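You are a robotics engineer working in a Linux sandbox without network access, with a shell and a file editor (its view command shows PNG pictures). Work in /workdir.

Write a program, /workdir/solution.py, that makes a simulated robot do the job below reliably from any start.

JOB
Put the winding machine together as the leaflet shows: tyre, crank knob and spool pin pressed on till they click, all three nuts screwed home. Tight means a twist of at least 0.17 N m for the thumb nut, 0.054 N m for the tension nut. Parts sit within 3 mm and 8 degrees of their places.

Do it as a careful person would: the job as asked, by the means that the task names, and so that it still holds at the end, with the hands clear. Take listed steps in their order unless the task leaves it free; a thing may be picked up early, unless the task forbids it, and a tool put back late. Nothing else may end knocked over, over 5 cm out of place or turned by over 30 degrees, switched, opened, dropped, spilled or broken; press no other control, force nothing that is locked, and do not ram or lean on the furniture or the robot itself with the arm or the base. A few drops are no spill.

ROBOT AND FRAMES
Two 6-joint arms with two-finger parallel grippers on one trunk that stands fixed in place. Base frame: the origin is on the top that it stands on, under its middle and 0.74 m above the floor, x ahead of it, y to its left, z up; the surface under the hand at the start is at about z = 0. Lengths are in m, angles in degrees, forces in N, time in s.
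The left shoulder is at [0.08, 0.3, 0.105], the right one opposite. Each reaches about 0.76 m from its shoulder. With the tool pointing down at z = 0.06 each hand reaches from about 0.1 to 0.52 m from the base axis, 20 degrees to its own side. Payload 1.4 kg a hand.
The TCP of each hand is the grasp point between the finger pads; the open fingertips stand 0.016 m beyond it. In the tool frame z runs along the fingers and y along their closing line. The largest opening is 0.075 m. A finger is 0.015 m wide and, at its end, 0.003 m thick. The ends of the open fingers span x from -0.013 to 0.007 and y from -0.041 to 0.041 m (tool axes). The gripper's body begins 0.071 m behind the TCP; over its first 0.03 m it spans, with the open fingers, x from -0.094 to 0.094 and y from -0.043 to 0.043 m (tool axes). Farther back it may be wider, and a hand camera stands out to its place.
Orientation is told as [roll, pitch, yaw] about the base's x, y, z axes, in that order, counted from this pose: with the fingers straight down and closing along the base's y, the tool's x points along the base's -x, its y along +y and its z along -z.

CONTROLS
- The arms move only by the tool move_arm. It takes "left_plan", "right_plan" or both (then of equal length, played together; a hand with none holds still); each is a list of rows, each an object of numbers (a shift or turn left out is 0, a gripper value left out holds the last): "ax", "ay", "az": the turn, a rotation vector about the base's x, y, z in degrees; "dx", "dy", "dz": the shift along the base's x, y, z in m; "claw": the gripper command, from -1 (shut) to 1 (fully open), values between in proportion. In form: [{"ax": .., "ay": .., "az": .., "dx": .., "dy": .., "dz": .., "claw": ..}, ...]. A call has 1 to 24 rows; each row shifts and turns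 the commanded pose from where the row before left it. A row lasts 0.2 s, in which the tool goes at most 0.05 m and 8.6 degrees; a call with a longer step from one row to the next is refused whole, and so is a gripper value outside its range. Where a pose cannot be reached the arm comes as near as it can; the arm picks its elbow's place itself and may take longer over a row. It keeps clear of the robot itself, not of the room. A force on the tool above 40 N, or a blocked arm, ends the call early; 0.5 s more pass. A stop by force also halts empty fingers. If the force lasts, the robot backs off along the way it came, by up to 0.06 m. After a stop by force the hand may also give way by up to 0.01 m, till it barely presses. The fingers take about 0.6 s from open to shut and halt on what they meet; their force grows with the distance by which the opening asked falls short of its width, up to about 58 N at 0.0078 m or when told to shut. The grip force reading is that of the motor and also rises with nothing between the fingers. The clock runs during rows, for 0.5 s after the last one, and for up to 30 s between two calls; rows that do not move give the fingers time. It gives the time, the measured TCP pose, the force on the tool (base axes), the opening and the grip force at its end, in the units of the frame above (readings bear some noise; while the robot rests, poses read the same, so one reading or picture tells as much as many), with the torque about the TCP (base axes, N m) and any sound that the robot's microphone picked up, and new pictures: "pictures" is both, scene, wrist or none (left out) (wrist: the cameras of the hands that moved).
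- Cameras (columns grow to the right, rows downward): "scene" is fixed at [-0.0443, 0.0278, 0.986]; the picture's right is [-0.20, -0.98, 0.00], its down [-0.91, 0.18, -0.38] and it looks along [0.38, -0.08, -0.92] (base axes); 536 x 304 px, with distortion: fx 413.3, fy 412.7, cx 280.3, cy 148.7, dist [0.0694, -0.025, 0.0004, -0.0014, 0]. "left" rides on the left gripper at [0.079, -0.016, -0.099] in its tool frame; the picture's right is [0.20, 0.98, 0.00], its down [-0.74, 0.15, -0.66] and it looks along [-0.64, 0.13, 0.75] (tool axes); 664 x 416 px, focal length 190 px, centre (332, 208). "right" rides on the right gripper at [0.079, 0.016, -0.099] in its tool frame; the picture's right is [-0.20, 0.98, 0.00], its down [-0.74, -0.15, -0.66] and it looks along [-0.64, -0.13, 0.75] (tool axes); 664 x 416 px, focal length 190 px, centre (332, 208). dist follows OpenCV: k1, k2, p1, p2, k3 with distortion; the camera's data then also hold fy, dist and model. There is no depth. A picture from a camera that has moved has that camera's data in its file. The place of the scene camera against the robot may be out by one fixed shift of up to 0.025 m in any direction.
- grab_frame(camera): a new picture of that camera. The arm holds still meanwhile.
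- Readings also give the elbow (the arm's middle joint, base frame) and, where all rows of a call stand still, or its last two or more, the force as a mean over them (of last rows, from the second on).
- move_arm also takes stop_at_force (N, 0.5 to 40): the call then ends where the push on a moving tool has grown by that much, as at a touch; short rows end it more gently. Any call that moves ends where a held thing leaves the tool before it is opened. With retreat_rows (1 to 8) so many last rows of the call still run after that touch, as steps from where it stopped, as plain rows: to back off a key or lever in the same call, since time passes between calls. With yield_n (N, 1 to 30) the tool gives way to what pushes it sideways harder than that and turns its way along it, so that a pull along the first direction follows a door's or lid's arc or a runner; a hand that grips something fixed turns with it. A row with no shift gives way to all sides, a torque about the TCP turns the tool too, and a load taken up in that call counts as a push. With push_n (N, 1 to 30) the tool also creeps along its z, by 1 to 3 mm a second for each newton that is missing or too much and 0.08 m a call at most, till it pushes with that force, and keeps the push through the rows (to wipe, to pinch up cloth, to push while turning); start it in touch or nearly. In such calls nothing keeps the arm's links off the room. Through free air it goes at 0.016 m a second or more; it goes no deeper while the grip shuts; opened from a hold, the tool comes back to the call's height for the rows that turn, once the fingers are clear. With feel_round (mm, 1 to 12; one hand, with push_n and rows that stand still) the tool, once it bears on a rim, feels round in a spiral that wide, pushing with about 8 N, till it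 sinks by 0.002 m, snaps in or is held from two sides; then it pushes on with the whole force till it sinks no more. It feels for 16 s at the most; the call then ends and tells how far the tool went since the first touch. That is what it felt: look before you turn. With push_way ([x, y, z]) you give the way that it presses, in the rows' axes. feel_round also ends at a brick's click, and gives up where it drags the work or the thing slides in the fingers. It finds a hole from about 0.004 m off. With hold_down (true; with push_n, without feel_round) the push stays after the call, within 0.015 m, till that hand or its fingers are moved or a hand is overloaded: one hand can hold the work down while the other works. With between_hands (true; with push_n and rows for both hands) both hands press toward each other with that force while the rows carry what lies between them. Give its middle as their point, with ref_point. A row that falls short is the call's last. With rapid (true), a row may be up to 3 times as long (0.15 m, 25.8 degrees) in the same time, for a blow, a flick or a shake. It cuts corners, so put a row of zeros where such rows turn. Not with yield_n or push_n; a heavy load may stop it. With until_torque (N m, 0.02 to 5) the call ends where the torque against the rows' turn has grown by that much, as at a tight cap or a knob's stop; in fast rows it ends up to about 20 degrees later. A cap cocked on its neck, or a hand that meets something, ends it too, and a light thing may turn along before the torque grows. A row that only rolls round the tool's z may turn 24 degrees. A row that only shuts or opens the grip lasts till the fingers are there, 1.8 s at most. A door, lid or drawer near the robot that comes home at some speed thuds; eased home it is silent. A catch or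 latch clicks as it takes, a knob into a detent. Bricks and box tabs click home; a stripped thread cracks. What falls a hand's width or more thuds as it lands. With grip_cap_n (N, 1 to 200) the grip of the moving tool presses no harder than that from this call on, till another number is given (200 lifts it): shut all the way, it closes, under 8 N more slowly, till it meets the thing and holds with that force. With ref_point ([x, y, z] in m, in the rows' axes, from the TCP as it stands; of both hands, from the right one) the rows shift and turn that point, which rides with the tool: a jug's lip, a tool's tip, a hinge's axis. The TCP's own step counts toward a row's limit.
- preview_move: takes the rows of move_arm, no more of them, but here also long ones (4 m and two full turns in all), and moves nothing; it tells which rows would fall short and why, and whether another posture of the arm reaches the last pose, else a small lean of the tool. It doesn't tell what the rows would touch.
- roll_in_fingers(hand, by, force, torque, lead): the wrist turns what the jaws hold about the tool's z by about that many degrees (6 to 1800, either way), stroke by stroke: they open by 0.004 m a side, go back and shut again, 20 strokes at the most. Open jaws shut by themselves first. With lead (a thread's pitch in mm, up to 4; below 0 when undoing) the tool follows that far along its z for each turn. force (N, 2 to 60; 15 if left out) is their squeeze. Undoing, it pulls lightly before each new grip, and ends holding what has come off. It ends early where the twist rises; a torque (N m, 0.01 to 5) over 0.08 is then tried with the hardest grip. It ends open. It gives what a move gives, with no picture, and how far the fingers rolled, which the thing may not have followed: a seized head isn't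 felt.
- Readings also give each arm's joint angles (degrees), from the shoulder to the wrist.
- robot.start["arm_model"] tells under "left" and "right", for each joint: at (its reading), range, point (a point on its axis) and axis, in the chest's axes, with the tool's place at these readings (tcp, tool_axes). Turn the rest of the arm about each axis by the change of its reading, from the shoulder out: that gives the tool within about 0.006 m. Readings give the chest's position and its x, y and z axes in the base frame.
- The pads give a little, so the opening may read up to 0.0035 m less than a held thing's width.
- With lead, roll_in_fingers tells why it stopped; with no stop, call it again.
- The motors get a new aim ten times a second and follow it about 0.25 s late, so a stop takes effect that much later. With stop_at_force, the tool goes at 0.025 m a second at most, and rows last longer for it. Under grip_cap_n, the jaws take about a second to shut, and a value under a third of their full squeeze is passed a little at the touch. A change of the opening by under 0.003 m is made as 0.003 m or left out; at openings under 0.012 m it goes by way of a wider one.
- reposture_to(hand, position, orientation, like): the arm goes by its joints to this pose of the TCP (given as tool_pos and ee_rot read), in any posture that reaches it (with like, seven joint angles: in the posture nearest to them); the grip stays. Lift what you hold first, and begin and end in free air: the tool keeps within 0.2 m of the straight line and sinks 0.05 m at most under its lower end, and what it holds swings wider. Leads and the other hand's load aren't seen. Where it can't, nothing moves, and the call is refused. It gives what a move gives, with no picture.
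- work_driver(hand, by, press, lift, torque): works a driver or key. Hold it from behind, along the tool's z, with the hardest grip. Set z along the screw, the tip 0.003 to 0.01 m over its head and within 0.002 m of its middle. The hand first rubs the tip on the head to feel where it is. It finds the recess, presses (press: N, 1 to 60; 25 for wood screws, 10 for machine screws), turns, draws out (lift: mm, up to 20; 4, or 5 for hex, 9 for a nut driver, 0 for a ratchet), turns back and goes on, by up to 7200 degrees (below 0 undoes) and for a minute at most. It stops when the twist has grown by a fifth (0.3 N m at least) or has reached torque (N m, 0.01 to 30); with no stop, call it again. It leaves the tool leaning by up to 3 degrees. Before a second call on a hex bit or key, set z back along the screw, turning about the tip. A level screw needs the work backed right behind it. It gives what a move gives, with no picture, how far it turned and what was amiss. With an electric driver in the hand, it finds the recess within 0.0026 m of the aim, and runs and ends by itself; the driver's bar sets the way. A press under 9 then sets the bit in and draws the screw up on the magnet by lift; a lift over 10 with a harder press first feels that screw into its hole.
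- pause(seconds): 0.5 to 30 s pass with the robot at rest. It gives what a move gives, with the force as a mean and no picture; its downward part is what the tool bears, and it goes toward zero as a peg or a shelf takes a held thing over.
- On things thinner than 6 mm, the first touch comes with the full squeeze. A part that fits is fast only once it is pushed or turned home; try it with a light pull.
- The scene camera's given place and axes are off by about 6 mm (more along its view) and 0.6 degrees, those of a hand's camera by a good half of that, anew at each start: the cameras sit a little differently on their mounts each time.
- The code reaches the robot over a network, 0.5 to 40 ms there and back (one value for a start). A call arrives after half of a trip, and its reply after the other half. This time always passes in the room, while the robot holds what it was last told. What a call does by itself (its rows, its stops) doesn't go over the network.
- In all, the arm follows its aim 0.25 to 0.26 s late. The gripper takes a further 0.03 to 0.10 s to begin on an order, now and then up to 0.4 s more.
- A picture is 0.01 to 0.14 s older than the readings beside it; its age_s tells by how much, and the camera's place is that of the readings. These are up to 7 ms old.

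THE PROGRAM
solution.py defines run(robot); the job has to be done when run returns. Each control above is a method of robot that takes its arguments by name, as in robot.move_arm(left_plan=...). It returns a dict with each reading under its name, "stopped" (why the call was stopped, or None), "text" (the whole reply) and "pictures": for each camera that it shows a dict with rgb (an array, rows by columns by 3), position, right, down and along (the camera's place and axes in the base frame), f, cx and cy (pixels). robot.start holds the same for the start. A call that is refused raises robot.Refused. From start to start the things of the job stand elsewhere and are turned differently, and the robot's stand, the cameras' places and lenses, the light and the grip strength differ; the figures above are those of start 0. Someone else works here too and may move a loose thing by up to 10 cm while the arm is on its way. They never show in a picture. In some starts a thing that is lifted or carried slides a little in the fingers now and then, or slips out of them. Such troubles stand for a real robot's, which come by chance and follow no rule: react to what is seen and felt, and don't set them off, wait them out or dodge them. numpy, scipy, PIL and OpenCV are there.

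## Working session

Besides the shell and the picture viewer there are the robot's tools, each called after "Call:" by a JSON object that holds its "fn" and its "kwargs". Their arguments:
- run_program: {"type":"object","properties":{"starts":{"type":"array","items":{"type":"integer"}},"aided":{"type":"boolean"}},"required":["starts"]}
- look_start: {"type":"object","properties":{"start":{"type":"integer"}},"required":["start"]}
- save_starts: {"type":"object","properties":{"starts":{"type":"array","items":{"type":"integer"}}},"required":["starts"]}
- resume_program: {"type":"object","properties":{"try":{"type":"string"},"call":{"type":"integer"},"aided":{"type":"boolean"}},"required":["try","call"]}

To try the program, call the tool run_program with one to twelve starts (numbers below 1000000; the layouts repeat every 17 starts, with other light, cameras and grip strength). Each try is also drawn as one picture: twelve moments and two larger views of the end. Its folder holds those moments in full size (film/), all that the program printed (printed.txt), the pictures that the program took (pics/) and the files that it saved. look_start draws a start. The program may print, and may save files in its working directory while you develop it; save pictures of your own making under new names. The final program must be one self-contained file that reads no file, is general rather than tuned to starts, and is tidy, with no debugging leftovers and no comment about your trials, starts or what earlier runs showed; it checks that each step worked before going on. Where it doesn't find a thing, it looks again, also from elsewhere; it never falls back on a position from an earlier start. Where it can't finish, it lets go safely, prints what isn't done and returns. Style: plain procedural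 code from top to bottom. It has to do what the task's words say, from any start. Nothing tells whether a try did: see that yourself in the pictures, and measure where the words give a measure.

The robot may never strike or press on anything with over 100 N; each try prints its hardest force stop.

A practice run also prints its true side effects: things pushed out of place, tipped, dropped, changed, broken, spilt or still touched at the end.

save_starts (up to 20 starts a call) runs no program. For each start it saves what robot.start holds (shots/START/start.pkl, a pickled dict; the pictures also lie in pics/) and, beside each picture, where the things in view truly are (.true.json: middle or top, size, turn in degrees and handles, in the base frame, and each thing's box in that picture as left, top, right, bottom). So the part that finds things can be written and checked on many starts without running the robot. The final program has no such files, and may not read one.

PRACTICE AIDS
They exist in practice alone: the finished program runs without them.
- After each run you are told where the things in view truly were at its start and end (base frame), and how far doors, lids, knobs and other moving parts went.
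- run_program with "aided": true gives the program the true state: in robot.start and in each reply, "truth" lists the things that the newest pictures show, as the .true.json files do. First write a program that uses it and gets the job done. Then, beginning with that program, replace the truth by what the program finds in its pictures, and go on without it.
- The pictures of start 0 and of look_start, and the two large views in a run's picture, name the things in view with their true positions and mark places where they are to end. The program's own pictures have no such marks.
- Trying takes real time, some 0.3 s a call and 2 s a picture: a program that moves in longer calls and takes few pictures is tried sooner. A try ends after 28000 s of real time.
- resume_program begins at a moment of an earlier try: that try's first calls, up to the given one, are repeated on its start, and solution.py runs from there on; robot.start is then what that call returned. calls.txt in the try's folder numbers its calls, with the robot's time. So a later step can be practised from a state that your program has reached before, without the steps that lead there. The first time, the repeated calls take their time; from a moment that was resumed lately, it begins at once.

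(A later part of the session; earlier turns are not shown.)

```bash
cd /workdir; cat src/pa*.py; cat solution.py; cat dev/harness.py; cat dev/build.py
```

```text
PARTS = {'left': ['spindle', 'tyre', 'disc', 'disc', 'tension nut', 'knob', 'spool pin', 'bobbin', 'spool'],
         'right': ['wheel', 'spacer', 'spacer', 'bar', 'thumb nut', 'thumb nut', 'crank']}
KNOB_POST = POSTS['wheel'][0] + CRANK_THROW, POSTS['wheel'][1]
BAR_MIDDLE = np.mean([POSTS['first'], POSTS['second']], 0)
# In the leaflet's order: the part, its place on the base, the heights (mm) of its seat and of the top of its post,
# and how near (mm) to its seat it has to get before it is let go, pressed or turned.
STEPS = [('spindle', POSTS['spindle'], 13.6, 29.2, 4), ('tyre', POSTS['spindle'], 15.6, 60, 14), ('wheel', POSTS['wheel'], 13.6, 29.2, 3),
         ('spacer', POSTS['first'], 13.6, 53, 5), ('spacer', POSTS['second'], 13.6, 53, 5), ('bar', BAR_MIDDLE, 33.6, 60, 3),
         ('thumb nut', POSTS['first'], 41.6, 53, 8.8), ('thumb nut', POSTS['second'], 41.6, 53, 8.8),
         ('disc', POSTS['tension'], 21.6, 44.6, 4), ('disc', POSTS['tension'], 27.6, 44.6, 4), ('tension nut', POSTS['tension'], 33.6, 44.6, 8.6),
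         ('crank', POSTS['wheel'], 49.6, 60, 3), ('knob', KNOB_POST, 58.6, 68.6, 4), ('spool pin', POSTS['stub'], 13.6, 21.2, 3.5),
         ('bobbin', POSTS['spindle'], 45.6, 60, 4), ('spool', POSTS['stub'], 25.6, 70.6, 6)]
# For pressing a part from above: the opening of the fingers, and the height (mm) over its foot at which they bear on it.
PRESS_SPOTS = {'tyre': (17.5, 10), 'spool pin': (11, 11.7)}
CLICKERS = ('tyre', 'knob', 'spool pin')
STROKE = 110
FOOT_SPREAD = 0.095


def reach_to_spare(T):
    """By how much (m) the arms outreach the worst of the seats, with the base at T."""
    spare = []
    for name, post, _, entry, _ in STEPS:
        place = carry(T, np.r_[post, 0] * MM)
        height = entry + 5 + GRIPS[name][1] - GRIPS[name][2] + TIP
        arm = cell['arms']['left' if name in PARTS['left'] else 'right']
        spare += [np.interp(height, (30, 80, 100, 120), (0.46, 0.43, 0.4, 0.37)) - radius_from(arm, place), np.linalg.norm(place) - 0.14]
    return min(spare)


def dragged(base, post, way):
    """The poses that the base goes through as one of its posts is dragged some way."""
    poses = [base]
    for _ in range(6):
        lever = cross(Z, poses[-1][:3, :3] @ np.r_[post, 0] * MM) / FOOT_SPREAD
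        pull = way / 6 - lever * (lever @ way / 6) / (1 + lever @ lever)
        poses.append(nudged(poses[-1], np.r_[pull, 0, 0, lever @ pull / FOOT_SPREAD]))
    return poses


def plan_drag(base):
    """The short, free drag that best brings all seats within reach, as (post, way); None if none helps."""
    points = outline_points(solids()[1:])[::2]
    drags = [(POSTS[name], way) for name in ('first', 'second', 'spindle', 'wheel') for way in grid(165, 120, 0, 15) if way[0] < 0.05]
    paths = [dragged(base, *drag) for drag in drags]
    gains = np.array([min(reach_to_spare(path[-1]), 0.025) - reach_to_spare(base) for path in paths])
    costs = [np.linalg.norm(twist_between(base, path[-1]) * [0.5, 1, 0, 0, 0, 0.06]) / 8 for path in paths]
    for k in np.argsort(costs - gains):
        gaps = [(abs(carry(inv(pose), points)[:, :2]) - np.array(DECK_OUTLINE[2]) * MM).max(1).min() for pose in paths[k]]
        ends = np.array([carry(paths[k][end], np.r_[drags[k][0], 0] * MM) for end in (0, -1)])
        in_reach = min(radius_from(arm, ends).max() for arm in cell['arms'].values()) < 0.44 and np.linalg.norm(ends[1]) > 0.17
        if gains[k] > 5 * MM and in_reach and min(gaps) >= min(gaps[0] - MM, 14 * MM):
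            print('DRAG', drags[k][0], drags[k][1] * 1e3, twist_between(base, paths[k][-1]) * [1e3, 1e3, 1e3, 57, 57, 57], 'spare', reach_to_spare(base) * 1e3, reach_to_spare(paths[k][-1]) * 1e3, min(gaps) * 1e3)  #D
            return drags[k]
    return None


def drag_base(post, way):
    """Takes the base by a post and drags that post some way."""
    base, spot = cell['places'][-1], np.r_[post, DECK + 4 + TIP] * MM
    path, start = dragged(base, post, way), carry(base, spot)
    arm = min(cell['arms'].values(), key=lambda arm: radius_from(arm, np.array([start, start + way])).max())
    yaw = bearing_from(arm, start)
    use(arm)
    go(arm, raised(pointing(start, yaw), 45), width=0.035)
    seen = base_in(look(arm))
    if seen is not None:
        glide(arm, [raised(pointing(carry(seen, spot), yaw), 4)], 0.015)
        arrive(arm, pointing(carry(seen, spot), yaw), 1.5 * MM)
        set_jaws(arm, 0, grip_cap_n=200)
        lag, goal = twist_between(arm['reading'], arm['aim']), tool_now(arm)[:3, 3] + way
        for _ in range(5):
            left = (goal - tool_now(arm)[:3, 3]) * [1, 1, 0]
            if np.linalg.norm(left) < 4 * MM or not 3 * MM < arm['width'] < 8 * MM:
                break
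            count = int(np.linalg.norm(left) / (8 * MM)) + 1
            send(arm, [dict(dx=left[0] / count, dy=left[1] / count)] * count)
        # The soft arm trails its command by centimetres: take that back before letting go.
        back = (lag - twist_between(arm['reading'], arm['aim']))[:3]
        send(arm, [dict(zip(ROW_KEYS, (back / 6).tolist()))] * 6)
        set_jaws(arm, 0.035)
        go_up(arm, 50)
        move_base(path[-1])
    found = find_base(arm)
    print('SLID', twist_between(path[-1], cell['places'][-1]) * [1e3, 1e3, 1e3, 57, 57, 57], reach_to_spare(cell['places'][-1]) * 1e3)  #D
    learn_arm(arm, CALIBRATION_STATIONS[1:3])
    return found


def settle_base():
    """Slides the base to where both arms reach their seats; False if it is lost from sight."""
    for _ in range(4):
        drag = plan_drag(cell['places'][-1]) if reach_to_spare(cell['places'][-1]) < 15 * MM else None
        if drag is None:
            break
        if not drag_base(*drag):
            return False
    return True


def press_on_top(arm, seat, name):
    """Presses a part down with the fingertips, harder till it clicks."""
    (opening, top), clicks = PRESS_SPOTS[name], cell['clicks']
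    above = pointing(seat[:3, 3] + (top + 9 + TIP) * MM * Z, facing(arm))
    glide(arm, [above], 0.012)
    arrive(arm, above, 2 * MM)
    set_jaws(arm, opening * MM, grip_cap_n=10)
    arrive(arm, above)
    for force in (5, 22, 30):
        if cell['clicks'] == clicks and tool_now(arm)[2, 3] > above[2, 3] - 13 * MM:
            push(arm, force, still(10))
            print('  PRESS', force, (tool_now(arm)[2, 3] - seat[2, 3]) / MM - TIP - top, cell['clicks'] - clicks)  #D
    ease_off(arm)
    go_up(arm, 8)
    set_jaws(arm, 0.035)


def screw_home(arm, seat, name):
    """Turns a nut down its thread in quick, light strokes and then in a slow, firm one; True once it takes its twist."""
    (width, height, bite, _), (twist, squeeze) = GRIPS[name], TWISTS[name]
    place, seated = seat[:3, 3] + (height - bite + TIP + 1) * MM * Z, False
    for _ in range(24):
        roll_to(arm, -STROKE, width=(width + 8) * MM)
        arrive(arm, pointing(place, facing(arm)), 2 * MM, 2)
        set_jaws(arm, 0, grip_cap_n=squeeze if seated else 12)
        if abs(arm['width'] - width * MM) > 2.5 * MM:
            break
        if not seated:
            seated = bool(roll_to(arm, STROKE, until_torque=0.07)['stopped'])
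        elif roll_to(arm, 70 - STROKE, 3, until_torque=twist)['stopped']:
            over_tighten(arm, name)  #D
            set_jaws(arm, (width + 8) * MM)
            return True
        else:
            seated = False
    set_jaws(arm, (width + 8) * MM)
    return False


def seat_again(arm, seat, thing):
    """Takes a loose part where it has stuck and wiggles it down."""
    opening = arm['width']
    glide(arm, [raised(tool_for(seat, thing['held'], facing(arm)), (thing['pose'] - seat)[2, 3] / MM + 2)], 0.012)
    set_jaws(arm, 0, grip_cap_n=GRIPS[thing['name']][3])
    push(arm, 8, WIGGLE)
    ease_off(arm)
    set_jaws(arm, opening)


def square_yaw(arm):
    """How the wheel's square stands on the base, in degrees."""
    wheel = next(other for other in placed() if other['name'] == 'wheel')
    square = shape(loft((35.6, box(-4.5, 4.5, -4.5, 4.5)), (44.5, box(-4.5, 4.5, -4.5, 4.5)), (46, box(-3.5, 3.5, -3.5, 3.5)), step=0.8))
    yaws, merits = np.arange(-45, 45, 3), 0
    use(arm)
    for shot in two_views(arm, wheel['pose'][:3, 3]):
        base = base_in(shot)
        axis = (cell['places'][-1] if base is None else base) @ wheel['seat']
        merits += np.array([search([(shot, square, np.eye(4), shot['hand'])], [axis @ frame(R=turn(Z, yaw))], grid(1.2, 1.2, 0.4, 0.4))[1] for yaw in yaws])
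    print('SQUARE', yaws[merits.argmax()], merits.max(), merits.min(), check('wheel', True))  #D
    return yaws[merits.argmax()]


def install(thing, post, height, top, low):
    """Fetches a thing and fits it to the base; True once it is fast and seen to sit there."""
    name = thing['name']
    for _ in range(4):
        yaw = square_yaw(thing['arm']) if name == 'crank' else 0
        thing['seat'] = frame(np.r_[post, height] * MM, turn(Z, yaw))
        arm = fetch(thing, cell['places'][-1] @ thing['seat'])
        if arm is None:
            return False
        clicks = cell['clicks']
        seat = lower_on(arm, top - height, low)
        if seat is None:
            if arm['load']:
                set_down(arm)
            continue
        if name == 'crank':
            ease_off(arm)
            glide(arm, [nudged(tool_now(arm), np.r_[0, 0, 0, 0, 0, -np.radians(yaw)], seat[:3, 3])])
            thing['seat'][:3, :3] = np.eye(3)
        if name in TWISTS:
            ease_off(arm)
            roll_to(arm, STROKE, until_torque=0.07)
        let_go(arm, 8)
        for attempt in range(3):
            if name in PRESS_SPOTS and cell['clicks'] == clicks:
                press_on_top(arm, seat, name)
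            elif attempt and name not in TWISTS:
                seat_again(arm, seat, thing)
            fast = screw_home(arm, seat, name) if name in TWISTS else name not in CLICKERS or cell['clicks'] > clicks
            go_up(arm, 22)
            above = height_seen(arm, thing)
            if above is None and not (fast and (name in TWISTS or name in CLICKERS)):
                break
            if fast and (above or 0) < 2.2:
                thing['fitted'] = True
                return True
        else:
            return False
        thing['fell'] = True
    return False


def new_thing(name, arm, pose):
    return dict(name=name, arm=arm, pose=pose, fitted=False, fell=False, empty=[], shunned=[])


def take_stock(arm):
    """Finds the tray and the parts on an arm's side."""
    use(arm)
    shots, names = survey(arm), list(PARTS[arm['hand']])
    tray = find_tray(shots, arm['side'])
    cell['trays'] += [tray] if tray else []
    middle = np.r_[0.28, tray[1][1, 3] if tray else 0.25 * arm['side'], 0]
    print('TRAY', None if tray is None else (tray[1][:3, 3] * 1e3, yaw_of(tray[1]), tray[0]['edges'][:, :2].max(0) * 1e3))  #D
    for option in identify(shots, tiles_round(shots, middle, (240, 180)), names):
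        cell['things'].append(new_thing(option['name'], arm, option['pose']))
        names.remove(option['name'])
        print('STOCK', option['name'], round(option['merit'], 2), (option['place'] * 1e3).round(), round(tilt_of(option['pose'])))  #D
    cell['things'] += [new_thing(name, arm, None) for name in names]


def get_ready():
    """Learns the arms, and finds the base and the parts; False if the base isn't found."""
    arms = list(cell['arms'].values())
    for arm in arms:
        measure_mount(arm, shot_from(arm, cell['robot'].start['pictures'][arm['hand']]))
    for arm in arms:
        found = find_base(arm)
        travel(arm, parking(arm))
        if found:
            break
    else:
        return False
    for arm in arms:
        use(arm)
        learn_arm(arm, CALIBRATION_STATIONS)
    for arm in arms[::-1]:
        take_stock(arm)
    return True


def assemble(steps):
    """Fits the parts in order, taking each step off the list once it is done."""
    while steps:
        name, *seat = steps[0]
        loose = [thing for thing in cell['things'] if thing['name'] == name and not thing['fitted']]
        print('=====', name, clock())  #D
        if not install(min(loose, key=lambda thing: thing['pose'] is None), *seat):
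            return
        steps.pop(0)


def hands_clear():
    """Sets down what is still held, and parks both arms with open hands."""
    for arm in sorted(cell['arms'].values(), key=lambda arm: -radius_from(arm, tool_now(arm)[:3, 3])):
        if holding(arm):
            set_down(arm)
        ease_off(arm)
        set_jaws(arm, min(arm['width'] + 10 * MM, 0.075))
        travel(arm, parking(arm), 0.125)


def run(robot):
    cv2.setNumThreads(1)
    cell.update(robot=robot, places=[], trays=[], stands=[], things=[], arms={hand: new_arm(robot.start, hand) for hand in PARTS})
    take_readings(robot.start)
    steps = list(STEPS)
    try:
        if get_ready() and settle_base():
            assemble(steps)
    except robot.Refused as refusal:
        print('A move was refused:', refusal)
    hands_clear()
    print('Not done: ' + ', '.join(step[0] for step in steps) if steps else 'The winding machine is together.')
import sys; sys.path.insert(0,'/workdir/dev')
from harness import *
import core; attach(core,1000)
from core import *
PLAN={0:[0,1,2,3,4,5],5:[3,4,5,6,7],9:[8,9,10,13,15],7:[2,11,12],8:[13,15,0,14],16:[3,4,5,6,7],2:[13,15,8,9,10],4:[2,11,12,10],1:[0,1,14],14:[0,1,2],3:[3,4,5,6],13:[2,11,12]}
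done=set()
def over(arm,name):
    if name in done: return
    done.add(name); log('OVERTIGHTEN',name,'j6',np.degrees(arm['q'][5]))
    for k in range(3):
        set_jaws(arm,0,grip_cap_n=200)
        for i in range(8):
            r=roll_to(arm,np.degrees(arm['q'][5])-9,3)
            if np.degrees(arm['q'][5])<-100: break
        log('  ot',r['text'][-200:].replace('\n',' ')[:0])
        if np.degrees(arm['q'][5])<-100: break
def run(robot):
    s=which(robot.start); robot=Proxy(robot)
    if s in(5,9): core.over_tighten=over
    try:
        if s in(1,14):
            cell.update(robot=robot, places=[], trays=[], stands=[], things=[], arms={hand: new_arm(robot.start, hand) for hand in PARTS})
            take_readings(robot.start); get_ready()
        else: prestock(core,robot,s)
        log('READY',core.clock()); settle_base(); log('SETTLED',core.clock())
        for k in PLAN[s]:
            steps=[STEPS[k]]; assemble(steps)
            if steps: log('FAILED',steps); hands_clear()
            if H['time']>480: break
        hands_clear(); look(cell['arms']['left']); log('END',core.clock())
    except Exception: log(traceback.format_exc())
    save(core)
import os; os.environ['OMP_NUM_THREADS']=os.environ['OPENBLAS_NUM_THREADS']='1'
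import builtins,pickle,time,numpy as np,cv2,traceback,sys
cv2.setNumThreads(1)
np.set_printoptions(precision=1,suppress=True,linewidth=200)
H=dict(n=0,calls=0,truth={},time=0)
def log(*a):
    with open('log.txt','a') as f: builtins.print(*a,file=f)
def note_truth(r):
    T={}
    for t in r.get('truth') or []: T.setdefault(t['name'],[]).append(t)
    for k,v in T.items():
        old=[o for o in H['truth'].get(k,[]) if len(v)==1 and k in('spacer','thumb nut','tension disc') and np.linalg.norm(np.subtract(o['centre'],v[0]['centre']))>0.012]
        H['truth'][k]=v+old[:1]
    if T: H['last']=T
class Proxy:
    def __init__(s,robot): s.r=robot; s.Refused=robot.Refused; s.start=robot.start; note_truth(s.start)
    def __getattr__(s,name):
        f=getattr(s.r,name)
        def call(**kw):
            r=f(**kw)
            if name=='preview_move': return r
            H['calls']+=1; note_truth(r)
            if name=='grab_frame': return r
            if 'time' not in r: log('  #%d'%H['calls'],name,r['text'][:300]); return r
            H['time']=r['time']
            hs=[h for h in('left','right') if h+'_plan' in kw or kw.get('hand')==h] or ['left','right']
            opt={k:v for k,v in kw.items() if not k.endswith('_plan') and k!='hand'}
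            ex=[l for l in r['text'].split('\n') if l and not l.startswith(('time','left_','right_','chest','left joints','right joints','pictures','truth','truly'))]
            for h in hs:
                rows=kw.get(h+'_plan',[]); d=np.array([[w.get(k,0) for k in('dx','dy','dz')] for w in rows]).reshape(-1,3).sum(0)*1e3
                cl=[(w['claw']+1)*37.5 for w in rows if 'claw' in w]
                log('  #%d t%.1f %s %s n%d d%s%s %s-> p%s F%s T%s w%.1f g%.0f'%(H['calls'],r['time'],h[0],name if name!='move_arm' else '',len(rows),d,' c%.0f'%cl[-1] if cl else '',opt or '',np.array(r[h+'_tool_pos'])*1e3,np.array(r[h+'_force']).round().astype(int),r[h+'_ft_torque'],r[h+'_width']*1e3,r[h+'_gripper_force']),r['stopped'] or '',' | '.join(ex)[:500])
            return r
        return call
def hook(core):
    "save every shot's picture and pose"
    core.print=log; orig=core.shot_from
    def shot_from(arm,picture):
        sh=orig(arm,picture); sh['n']=H['n']; os.makedirs('sh',exist_ok=True)
        cv2.imwrite('sh/%03d.png'%H['n'],picture['rgb'][...,::-1])
        pickle.dump(dict(hand=arm['hand'],q=sh['q'],tool=sh['tool'],pose=sh['pose'],width=arm['width'],truth=H.get('last'),base=list(core.cell.get('places',[])),call=H['calls'],time=H['time']),open('sh/%03d.pkl'%H['n'],'wb'))
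        log('  shot %d %s'%(H['n'],arm['hand'][0])); H['n']+=1
        return sh
    core.shot_from=shot_from
def load_shot(core,d,n):
    m=pickle.load(open('%s/sh/%03d.pkl'%(d,n),'rb')); rgb=cv2.imread('%s/sh/%03d.png'%(d,n))[...,::-1].copy()
    return dict(core.develop(dict(rgb=rgb,f=190.5,cx=332,cy=208)),**{**m,'hand':core.finger_frames(m['tool'],m['width'])+[(core.PALM,m['tool'])]},side=m['hand'],n=n)
def which(start):
    for s in range(17):
        d=pickle.load(open('/workdir/shots/%d/start.pkl'%s,'rb'))
        if np.allclose(d['left_tool_pos']+d['right_tool_pos'],list(start['left_tool_pos'])+list(start['right_tool_pos']),atol=4e-4): return s
def preload(core,robot,s):
    "offline calibration of a start; gives truth->own frame"
    arms,places,Tb=pickle.load(open('/workdir/tmp/cal%d.pkl'%s,'rb'))
    core.cell.update(robot=robot,arms=arms,places=places); core.take_readings(robot.start)
    for a in arms.values(): a['sightings']=a['sightings'][::2]
    H['M']=places[0]@core.inv(Tb); H['core']=core
def true(name,k=0):
    t=H['truth'][name][k]; return H['core'].carry(H['M'],np.array(t['centre']))
def rel(name):
    "truth of things in the base's frame"
    c=H['core']; b=H['truth']['winding machine base'][0]; Tb=c.frame(np.r_[b['centre'][:2],0],c.turn(c.Z,b['yaw']))
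    return [(c.carry(c.inv(Tb),np.array(t['centre']))*1e3,'yaw',(t['yaw']-b['yaw']+180)%360-180,'tilt',t['tilt'],t['foot_top_z']) for t in H['last'].get(name,[])]
def preload2(core,robot,s):
    "start-up calibration saved by runs 013-015"
    import glob
    arms,places,truth=pickle.load(open(sorted(glob.glob('/workdir/runs/01[345]_start%d'%s))[-1]+'/cell.pkl','rb'))
    core.cell.update(robot=robot,arms=arms,places=places); core.take_readings(robot.start)
    for a in arms.values(): a['aim']=a['reading']
    b=truth['winding machine base'][0]; H['truth']={**truth,**H['truth']}
    H['M']=places[0]@core.inv(core.frame(np.r_[b['centre'][:2],0],core.turn(core.Z,b['yaw']))); H['core']=core
def watchdog(seconds):
    import signal,threading
    def die():
        log('WATCHDOG'); 
        for f in sys._current_frames().values(): log(''.join(traceback.format_stack(f)[-6:]))
        os._exit(3)
    t=threading.Timer(seconds,die); t.daemon=True; t.start()
TN={'spindle':'winder spindle','tyre':'rubber tyre','wheel':'drive wheel','bar':'bearing bar','disc':'tension disc','crank':'crank arm','knob':'crank knob','bobbin':'steel bobbin','spool':'winder spool'}
def check(name,onbase=False):
    c=H.get('core'); L=(H.get('last') or {}).get(TN.get(name,name),[]); b=H['truth'].get('winding machine base')
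    if not L or not b or c is None or not c.cell['places']: return 'true?'
    Tb=c.frame(np.r_[b[0]['centre'][:2],0],c.turn(c.Z,b[0]['yaw']))
    if onbase: return 'true '+' '.join('%s y%d t%d z%s'%((c.carry(c.inv(Tb),np.array(t['centre']))*1e3)[:2].round(),(t['yaw']-b[0]['yaw']+180)%360-180,t['tilt'],[round(z*1e3) for z in t['foot_top_z']]) for t in L)
    if 'M' not in H: H['M']=c.cell['places'][-1]@c.inv(Tb)
    return 'true '+' '.join('%s t%d'%((c.carry(H['M'],np.array(t['centre']))*1e3).round(),t['tilt']) for t in L)
def attach(core,seconds):
    watchdog(seconds); hook(core); core.check=check; H['core']=core; core.over_tighten=lambda *a: None; t0=time.time()
    import resource
    core.clock=lambda: 'sim %.0f real %.0f cpu %.0f rss %.0f'%(H['time'],time.time()-t0,time.process_time(),resource.getrusage(0).ru_maxrss/1e3)
def prestock(core,robot,s):
    "calibration and survey results saved earlier"
    preload2(core,robot,s); c=core; res=pickle.load(open('/workdir/tmp/scan%d.pkl'%s,'rb')); c.cell.update(trays=[res[h][0] for h in res],stands=[],things=[])
    for h,(tr,th) in res.items():
        A=c.cell['arms'][h]; A['load']=None; names=list(c.PARTS[h])
        for t in th: c.cell['things'].append(c.new_thing(t['name'],A,t['pose'])); names.remove(t['name'])
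        c.cell['things']+=[c.new_thing(n,A,None) for n in names]
def save(core,name='cell'):
    pickle.dump({k:v for k,v in core.cell.items() if k not in('robot','reply','options')},open(name+'.pkl','wb'))
import glob
def text(): return '\n\n'.join(open(f).read() for f in sorted(glob.glob('/workdir/src/p*.py')))
if __name__=='__main__': open('/workdir/dev/core.py','w').write(text())
```

```bash
cd /workdir; cat src/p4*.py src/p5*.py
```

```text
JOINTS = [0, 1, 3, 4, 5, 6]
DOWN = np.diag([-1.0, 1, -1])
BACKLASH = np.radians(0.08)
ARM_ERRORS = np.r_[[6 * MM] * 3, np.radians([1] * 3), np.radians([2.5] * 6), [3 * MM] * 3, np.radians([0.3] * 3)]
JOINT_NOISE = np.radians(0.1)
cell = dict(clicks=0)


def tool_reading(reply, hand):
    return frame(reply[hand + '_tool_pos'], Rotation.from_euler('xyz', reply[hand + '_ee_rot'], degrees=True).as_matrix() @ DOWN)


def camera_reading(picture):
    return frame(picture['position'], Rotation.from_matrix(np.c_[picture['right'], picture['down'], picture['along']]).as_matrix())


def new_arm(start, hand):
    model, chest = start['arm_model'][hand], np.array(start['chest position'])
    at = np.radians(model['at'])[JOINTS]
    return dict(hand=hand, side=1 if hand == 'left' else -1, at=at, q=at, slack=np.zeros(6), errors=np.zeros(18),
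                limits=np.radians(model['range'])[JOINTS] + np.radians([1, -1]),
                points=np.array(model['point'])[JOINTS] + chest, axes=unit(np.array(model['axis'])[JOINTS]),
                tool=frame(model['tcp'] + chest, Rotation.from_matrix(np.transpose(model['tool_axes'])).as_matrix()),
                mount=inv(tool_reading(start, hand)) @ camera_reading(start['pictures'][hand]),
                aim=tool_reading(start, hand), load=None, width=start[hand + '_width'],
                covariance=np.diag(ARM_ERRORS ** 2), sightings=[], mount_terms=(np.zeros((6, 6)), np.zeros(6)))


def chain(arm, q, root=np.eye(4)):
    """The tool's pose at these joint angles, with a point on each joint's axis and its direction."""
    T, points, axes = root, [], []
    for point, axis, angle in zip(arm['points'], arm['axes'], q - arm['at']):
        points.append(T[:3, :3] @ point + T[:3, 3])
        axes.append(T[:3, :3] @ axis)
        R = cv2.Rodrigues(angle * axis)[0]
        T = T @ frame(point - R @ point, R)
    return T @ arm['tool'], np.array(points), np.array(axes)


def true_chain(arm, q):
    """The same with the arm's errors as far as they have been learnt."""
    return chain(arm, q + arm['errors'][6:12], nudged(np.eye(4), arm['errors'][:6], arm['points'][0]))


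def joints_now(arm):
    return arm['q'] - BACKLASH * arm['slack']


def tool_now(arm):
    return true_chain(arm, joints_now(arm))[0]


def camera_on_tool(arm):
    return nudged(arm['mount'], arm['errors'][12:])


def solve(arm, T, q, model=true_chain):
    """Joint angles within their limits that put the tool at T, its place before its bearing; and what is left over."""
    weight = np.array([1, 1, 1, 0.03, 0.03, 0.03])
    low, high = arm['limits'].T
    for _ in range(30):
        pose, points, axes = model(arm, q)
        miss, rates = twist_between(pose, T), screws(points, axes, pose[:3, 3]) * weight[:, None]
        free = np.ones(6, bool)
        for _ in range(2):
            step = np.linalg.solve((rates * free).T @ (rates * free) + 1e-7 * np.eye(6), (rates * free).T @ (miss * weight))
            free &= ~((q <= low) & (step < 0) | (q >= high) & (step > 0))
        if abs(step).max() < 1e-4:
            break
        q = np.clip(q + step * min(1, 0.5 / abs(step).max()), low, high)
    return q, miss


def take_readings(reply):
    cell['time'] = reply['time']
    cell['clicks'] += bool(re.search('heard:.*(snap|click)', reply['text']))
    for hand, arm in cell['arms'].items():
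        rough = np.radians(reply[hand + '_joint angles'])[JOINTS]
        pose, points, axes = chain(arm, rough)
        weight = np.array([1, 1, 1, 0.06, 0.06, 0.06])
        rates = screws(points, axes, pose[:3, 3]) * weight[:, None]
        q = rough + np.linalg.solve(rates.T @ rates + 0.06 ** 2 * np.eye(6), rates.T @ (twist_between(pose, tool_reading(reply, hand)) * weight))
        arm['slack'] = np.clip(arm['slack'] + (q - arm['q']) / 0.004, -1, 1)
        arm.update(q=q, reading=tool_reading(reply, hand), width=reply[hand + '_width'], force=np.array(reply[hand + '_force']))
    return reply


def camera_rates(arm, q, about):
    """The camera's pose, and its twists about a point per unit of each of the arm's errors."""
    tool, points, axes = true_chain(arm, q)
    camera = tool @ camera_on_tool(arm)
    root, eye, turned = np.tile(arm['points'][0], (3, 1)), np.tile(camera[:3, 3], (3, 1)), tool[:3, :3]
    return camera, np.c_[np.eye(6)[:, :3], screws(root, np.eye(3), about), screws(points, axes, about),
                         np.r_[turned, 0 * turned], screws(eye, turned.T, about)]


def calibrate():
    """Fits both arms' errors, and the places where the base has stood, to all sightings of the base."""
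    arms, places = list(cell['arms'].values()), cell['places']
    size = 36 + 3 * len(places)
    for _ in range(2):
        H = np.diag(np.r_[ARM_ERRORS ** -2, ARM_ERRORS ** -2, np.full(size - 36, 100.0)])
        b = -np.diag(H) * np.r_[arms[0]['errors'], arms[1]['errors'], np.zeros(size - 36)]
        for k, arm in enumerate(arms):
            mount = slice(18 * k + 12, 18 * k + 18)
            info, seen = arm['mount_terms']
            H[mount, mount] += info
            b[mount] += info @ (seen - arm['errors'][12:])
            for q, index, camera_on_base, info in arm['sightings']:
                base = places[index]
                camera, rates = camera_rates(arm, q, base[:3, 3])
                miss = twist_between(camera, base @ camera_on_base, base[:3, 3])
                axes = np.kron(np.eye(2), base[:3, :3])
                info = axes @ info @ axes.T
                info = np.linalg.solve(np.eye(6) + info @ rates[:, 6:12] @ rates[:, 6:12].T * JOINT_NOISE ** 2, info)
                info = info / (1 + miss @ info @ miss / 40)
                row = np.zeros((6, size))
                row[:, 18 * k:18 * k + 18], row[:, 36 + 3 * index:39 + 3 * index] = rates, -np.eye(6)[:, [0, 1, 5]]
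                H, b = H + row.T @ info @ row, b + row.T @ info @ miss
        covariance = np.linalg.inv(H)
        step = covariance @ b
        for k, arm in enumerate(arms):
            own = np.r_[18 * k:18 * k + 18, size - 3:size]
            arm.update(errors=arm['errors'] + step[18 * k:18 * k + 18], covariance=covariance[np.ix_(own, own)])
        for index, (x, y, yaw) in enumerate(step[36:].reshape(-1, 3)):
            places[index] = nudged(places[index], np.array([x, y, 0, 0, 0, yaw]))


def finger_frames(tool, width):
    return [(FINGERS[side], tool @ frame((0, side * width / 2, 0))) for side in (1, -1)]


def shot_from(arm, picture):
    shot = develop(picture)
    q = joints_now(arm)
    tool = true_chain(arm, q)[0]
    return dict(shot, arm=arm, q=q, tool=tool, pose=tool @ camera_on_tool(arm), hand=finger_frames(tool, arm['width']) + [(PALM, tool)])


def look(arm):
    return shot_from(arm, cell['robot'].grab_frame(camera=arm['hand'])['pictures'][arm['hand']])


def measure_mount(arm, shot):
    """Learns how the camera sits on the hand from the outline of the open fingers."""
    shot = dict(shot, pose=arm['mount'])
    steps = np.arange(-10, 11) * MM
    shifts = np.stack(np.meshgrid(steps, steps, steps), -1).reshape(-1, 3)
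    fingers = finger_frames(np.eye(4), arm['width'])
    upper = [(shape(loft((-200, box(-70, 20, -70, 70)), (-42, box(-70, 20, -70, 70)), step=200)), np.eye(4))]
    merit = np.zeros(len(shifts))
    for body, T in fingers:
        points, _, normal, outline = visible_edges(shot, body, T, upper)
        uv = pixels(shot, points[outline] + shifts[:, None])
        across = sample(shot['gx'], uv).sum(2) * normal[outline, 0] + sample(shot['gy'], uv).sum(2) * normal[outline, 1]
        merit += np.sqrt(abs(across)).sum(1)
    eye = frame(arm['mount'][:3, 3])
    views = [(shot, body, inv(eye) @ T, upper) for body, T in fingers]
    pose, info, found = settle(views, eye, spread_of(3, 0.3), (2, 1.5, 1, 1, 1), frame(shifts[merit.argmax()]) @ eye)
    seen = -twist_between(eye, pose)
    arm['mount_terms'] = (np.linalg.solve(np.eye(6) + info @ spread_of(0.2, 0.2), info), seen)
    arm['errors'][12:] = seen
    return found


def base_spread(shot):
    """How far off the base may appear in a shot, as a covariance."""
    arm = shot['arm']
    rates = camera_rates(arm, shot['q'], cell['places'][-1][:3, 3])[1]
    both = np.c_[rates, -np.eye(6)[:, [0, 1, 5]]]
    return both @ arm['covariance'] @ both.T + rates[:, 6:12] @ rates[:, 6:12].T * JOINT_NOISE ** 2


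def sight_base(shot, screens=(), guess=None):
    """Finds the base near where it should be in a shot, and learns from it. Gives its pose in that shot, or None."""
    base, spread = cell['places'][-1], base_spread(shot)
    screens = shot['hand'] + list(screens)
    doubt = np.sqrt(np.trace(spread[:3, :3]) + 0.01 * np.trace(spread[3:, 3:]))
    guesses = [base if guess is None else guess]
    if doubt > 2 * MM:
        guesses.append(settle([(green_only(shot), DECK_TOP, np.eye(4), screens)], base, 4 * spread, (20, 14, 10, 6, 3, 2), guesses[0])[0])
    fits = [settle([(shot, BASE, np.eye(4), screens)], base, 4 * spread, guess=guess) for guess in guesses]
    pose, info, found = max(fits, key=lambda fit: fit[2])
    shot['found'] = found  #D
    if found < 0.35:
        return None
    axes = np.kron(np.eye(2), pose[:3, :3])
    shot['arm']['sightings'].append((shot['q'], len(cell['places']) - 1, inv(pose) @ shot['pose'], axes.T @ info @ axes / 4))
    return pose
ROW_KEYS = ('dx', 'dy', 'dz', 'ax', 'ay', 'az')
# Balls round the left hand's camera, body and finger rails that the middle of the upper arm stays out of (tool frame, mm).
HAND_BALLS = np.array([(76, -21, -114, 71), (-44, 0, -120, 70), (-5, 42, -47, 73), (-5, -42, -47, 73)])


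def pointing(place, yaw, lean=0):
    """A tool pose with the fingers down and the camera looking toward the yaw; a lean swings the tips that way."""
    return frame(place, turn(Z, yaw) @ turn(Y, -lean) @ DOWN)


def bearing_from(arm, place):
    x, y = (place - arm['points'][0])[:2]
    return np.degrees(np.arctan2(y, x))


def posture(arm, T):
    """Joint angles for a pose, and by how many degrees the tool's bearing falls short (180 if its place does)."""
    q, miss = solve(arm, T, np.radians([arm['axes'][0, 2] * bearing_from(arm, T[:3, 3]), 20, 100, 60, 90, 0]))
    return q, np.degrees(np.linalg.norm(miss[3:])) if np.linalg.norm(miss[:3]) < 4 * MM else 180


def claw(width):
    return float(np.clip(width / 0.0375 - 1, -1, 1))


def send(arm, rows, **options):
    """Plays rows, and keeps track of the pose that they command."""
    for k in range(0, len(rows), 24):
        reply = take_readings(cell['robot'].move_arm(**{arm['hand'] + '_plan': rows[k:k + 24]}, **options))
        short = re.search(r'as far as the arm can: row (\d+)', reply['text'])
        for row in rows[k:k + (int(short[1]) if short else 24)]:
            step = [row.get(key, 0) for key in ROW_KEYS]
            arm['aim'] = nudged(arm['aim'], np.r_[step[:3], np.radians(step[3:])])
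        if reply['stopped'] or 'now the measured one' in reply['text']:
            arm['aim'] = arm['reading']
        if reply['stopped'] or short:
            break
    return reply


def row_between(A, B):
    step = twist_between(A, B)
    return dict(zip(ROW_KEYS, np.r_[step[:3], np.degrees(step[3:])].tolist()))


def rows_needed(arm, start, end):
    """The step between two postures, in rows."""
    step = twist_between(chain(arm, start)[0], chain(arm, end)[0])
    return max(np.linalg.norm(step[:3]) / 0.049, np.linalg.norm(step[3:]) / np.radians(8.5))


def sweep(arm, start, end, pace):
    """Postures from one to another, a row apart: round the arm's foot, the height changing evenly."""
    foot = true_chain(arm, start)[1][0]
    ends = [true_chain(arm, q)[0] for q in (start, end)]
    polar = np.array([[np.hypot(*(T[:2, 3] - foot[:2])), np.arctan2(*(T[1::-1, 3] - foot[1::-1])), T[2, 3]] for T in ends])
    way = np.linalg.norm((polar[1] - polar[0]) * [1, polar[:, 0].max(), 1])
    count = int(np.ceil(max(way / pace, np.linalg.norm(twist_between(*ends)[3:]) / np.radians(7.5), 0.01)))
    for _ in range(4):
        path = [start]
        for share in np.arange(1, count) / count:
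            q = start + share * (end - start)
            radius, angle, height = polar[0] + share * (polar[1] - polar[0])
            place = foot[0] + radius * np.cos(angle), foot[1] + radius * np.sin(angle), height
            path.append(solve(arm, frame(place, true_chain(arm, q)[0][:3, :3]), q)[0])
        steps = list(zip(path, path[1:] + [end]))
        longest = max(rows_needed(arm, *step) for step in steps)
        if longest < 1:
            break
        count = int(count * min(longest, 1.3)) + 1
    return [q for a, b in steps for q in np.linspace(a, b, 2 if rows_needed(arm, a, b) < 1 else int(abs(b - a).sum() / 0.06) + 2)[1:]]


def rows_through(arm, goals, pace=0.045):
    """The rows that take the tool through poses, each reached as nearly as the arm can."""
    path = [joints_now(arm)]
    for T in goals:
        path += path[-1:] * (len(path) > 1) + sweep(arm, path[-1], posture(arm, T)[0], pace)
    poses = [chain(arm, q)[0] for q in path]
    return [row_between(*pair) for pair in zip(poses, poses[1:])]


def glide(arm, goals, pace=0.045, width=None, **options):
    rows = rows_through(arm, goals, pace)
    if width is not None:
        rows[0]['claw'] = claw(width)
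    return send(arm, rows, **options)


def elbow_room(arm, q):
    """How far (mm) the hand and its camera stay from the arm's own foot and upper arm."""
    tool, joints, _ = chain(arm, q)
    centres, gaps = carry(tool, HAND_BALLS[:, :3] * [1, arm['side'], 1] * MM), []
    for start, end, girth in ((joints[0] * [1, 1, 0], joints[0], 24), (joints[1], joints[2], 0)):
        along = np.clip((centres - start) @ (end - start) / np.sum((end - start) ** 2), 0, 1)
        gaps.append(np.linalg.norm(centres - start - np.outer(along, end - start), axis=1) / MM - HAND_BALLS[:, 3] - girth)
    return np.min(gaps)


def reachable(arm, T, rise=0):
    """Whether the arm gets to a pose and some way (mm) above it, and keeps clear of the robot there."""
    bearing = bearing_from(arm, T[:3, 3])
    (q, short), (above, more) = posture(arm, T), posture(arm, raised(T, rise))
    if short > 1.5 or more > 7:
        return False
    easy = posture(arm, pointing(polar(arm, np.clip(arm['side'] * bearing, -60, 60), 0.3, 0.1), bearing))[0]
    poses = [chain(arm, angles)[0] for angles in (joints_now(arm), easy, above, q)]
    reply = cell['robot'].preview_move(**{arm['hand'] + '_plan': [row_between(*pair) for pair in zip(poses, poses[1:])]})
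    return not re.search('[23]', str(reply.get(arm['hand'] + ' hand would fall short', '')).split('(')[0])


def raised(T, mm):
    return shift_of(Z * mm * MM) @ T


def polar(arm, bearing, radius, height):
    """A place round the arm's foot; bearings count away from the other arm."""
    return np.r_[(arm['points'][0] + radius * turn(Z, bearing * arm['side'])[:, 0])[:2], height]


def radius_from(arm, place):
    return np.linalg.norm((place - arm['points'][0])[..., :2], axis=-1)


def shift_of(way):
    return frame(np.array(way, float))


def aloft(arm, T, height):
    """A pose lifted to a height, and moved away from the arm's foot as far as it needs there."""
    T = raised(T, (height - T[2, 3]) / MM)
    for _ in range(8):
        if radius_from(arm, T[:3, 3]) > 0.175 or elbow_room(arm, posture(arm, T)[0]) > 28:
            break
        T = shift_of(12 * MM * turn(Z, bearing_from(arm, T[:3, 3]))[:, 0]) @ T
    return T


def travel(arm, T, height=0.11, **options):
    """Goes to a pose by way of a safe height."""
    goals = [aloft(arm, pose, height) for pose in (tool_now(arm), T) if pose[2, 3] < height - 3 * MM]
    return glide(arm, goals + [T], **options)


def arrive(arm, T, within=1.0 * MM, tries=4):
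    """Corrects the last move until the tool is there."""
    for _ in range(tries):
        miss = twist_between(tool_now(arm), T)
        if np.linalg.norm(miss * [1, 1, 0.6, 0.04, 0.04, 0.02]) < within:
            break
        if glide(arm, [T])['stopped']:
            break
    return np.linalg.norm(twist_between(tool_now(arm), T)[:3]) < 3 * within


def set_jaws(arm, width, **options):
    return send(arm, [dict(claw=claw(width))], **options)


def push(arm, force, rows, way=-Z, **options):
    """Creeps straight on, downward unless told otherwise, until the tool bears on something with a force."""
    here = joints_now(arm)
    ahead = solve(arm, shift_of(20 * MM * way) @ tool_now(arm), here)[0]
    way = unit(chain(arm, ahead)[0][:3, 3] - chain(arm, here)[0][:3, 3])
    return send(arm, rows, push_n=force, push_way=way.tolist(), **options)


def ease_off(arm):
    """Takes the push out of the arm, without lifting the tool."""
    height = tool_now(arm)[2, 3]
    for _ in range(4):
        if arm['force'][2] < 2.5 or tool_now(arm)[2, 3] > height + 5 * MM:
            break
        glide(arm, [raised(tool_now(arm), 0.8 * arm['force'][2])], 0.01)


def go_up(arm, mm):
    above = raised(tool_now(arm), mm)
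    glide(arm, [above], 0.012)
    if tool_now(arm)[2, 3] < above[2, 3] - 5 * MM and posture(arm, above)[1] < 10:
        glide(arm, [above], 0.012)


def wrist_roll(arm):
    """How far (degrees) the last joint has rolled the tool about its own z, which is clockwise from behind."""
    return np.degrees(arm['q'][5]) * np.sign(arm['axes'][5] @ arm['tool'][:3, 2])


def roll_to(arm, angle, pace=23.5, width=None, **options):
    """Rolls the wrist alone to an angle, after setting the jaws."""
    before, by = arm['reading'][:3, 2], angle - wrist_roll(arm)
    if before @ arm['aim'][:3, 2] < np.cos(np.radians(4)):
        arm['aim'] = arm['reading']
    count = int(abs(by) / pace) + 1
    rows = [dict(zip(ROW_KEYS[3:], (arm['aim'][:3, 2] * by / count).tolist()))] * count
    reply = send(arm, ([] if width is None else [dict(claw=claw(width))]) + rows, **options)
    # A roll about a wrong axis tips the tool, which tells where the commanded axis really lies.
    if width is not None and abs(by) > 90:
        arm['aim'] = nudged(arm['aim'], np.r_[0, 0, 0, cross(before, arm['reading'][:3, 2]) / 2])
    print('  roll tip', np.degrees(cross(before, arm['reading'][:3, 2])), 'lag', np.degrees(cross(arm['reading'][:3, 2], arm['aim'][:3, 2])), 'roll %.0f' % wrist_roll(arm))  #D
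    return reply


def still(count):
    return [{} for _ in range(int(np.clip(count, 1, 24)))]
```

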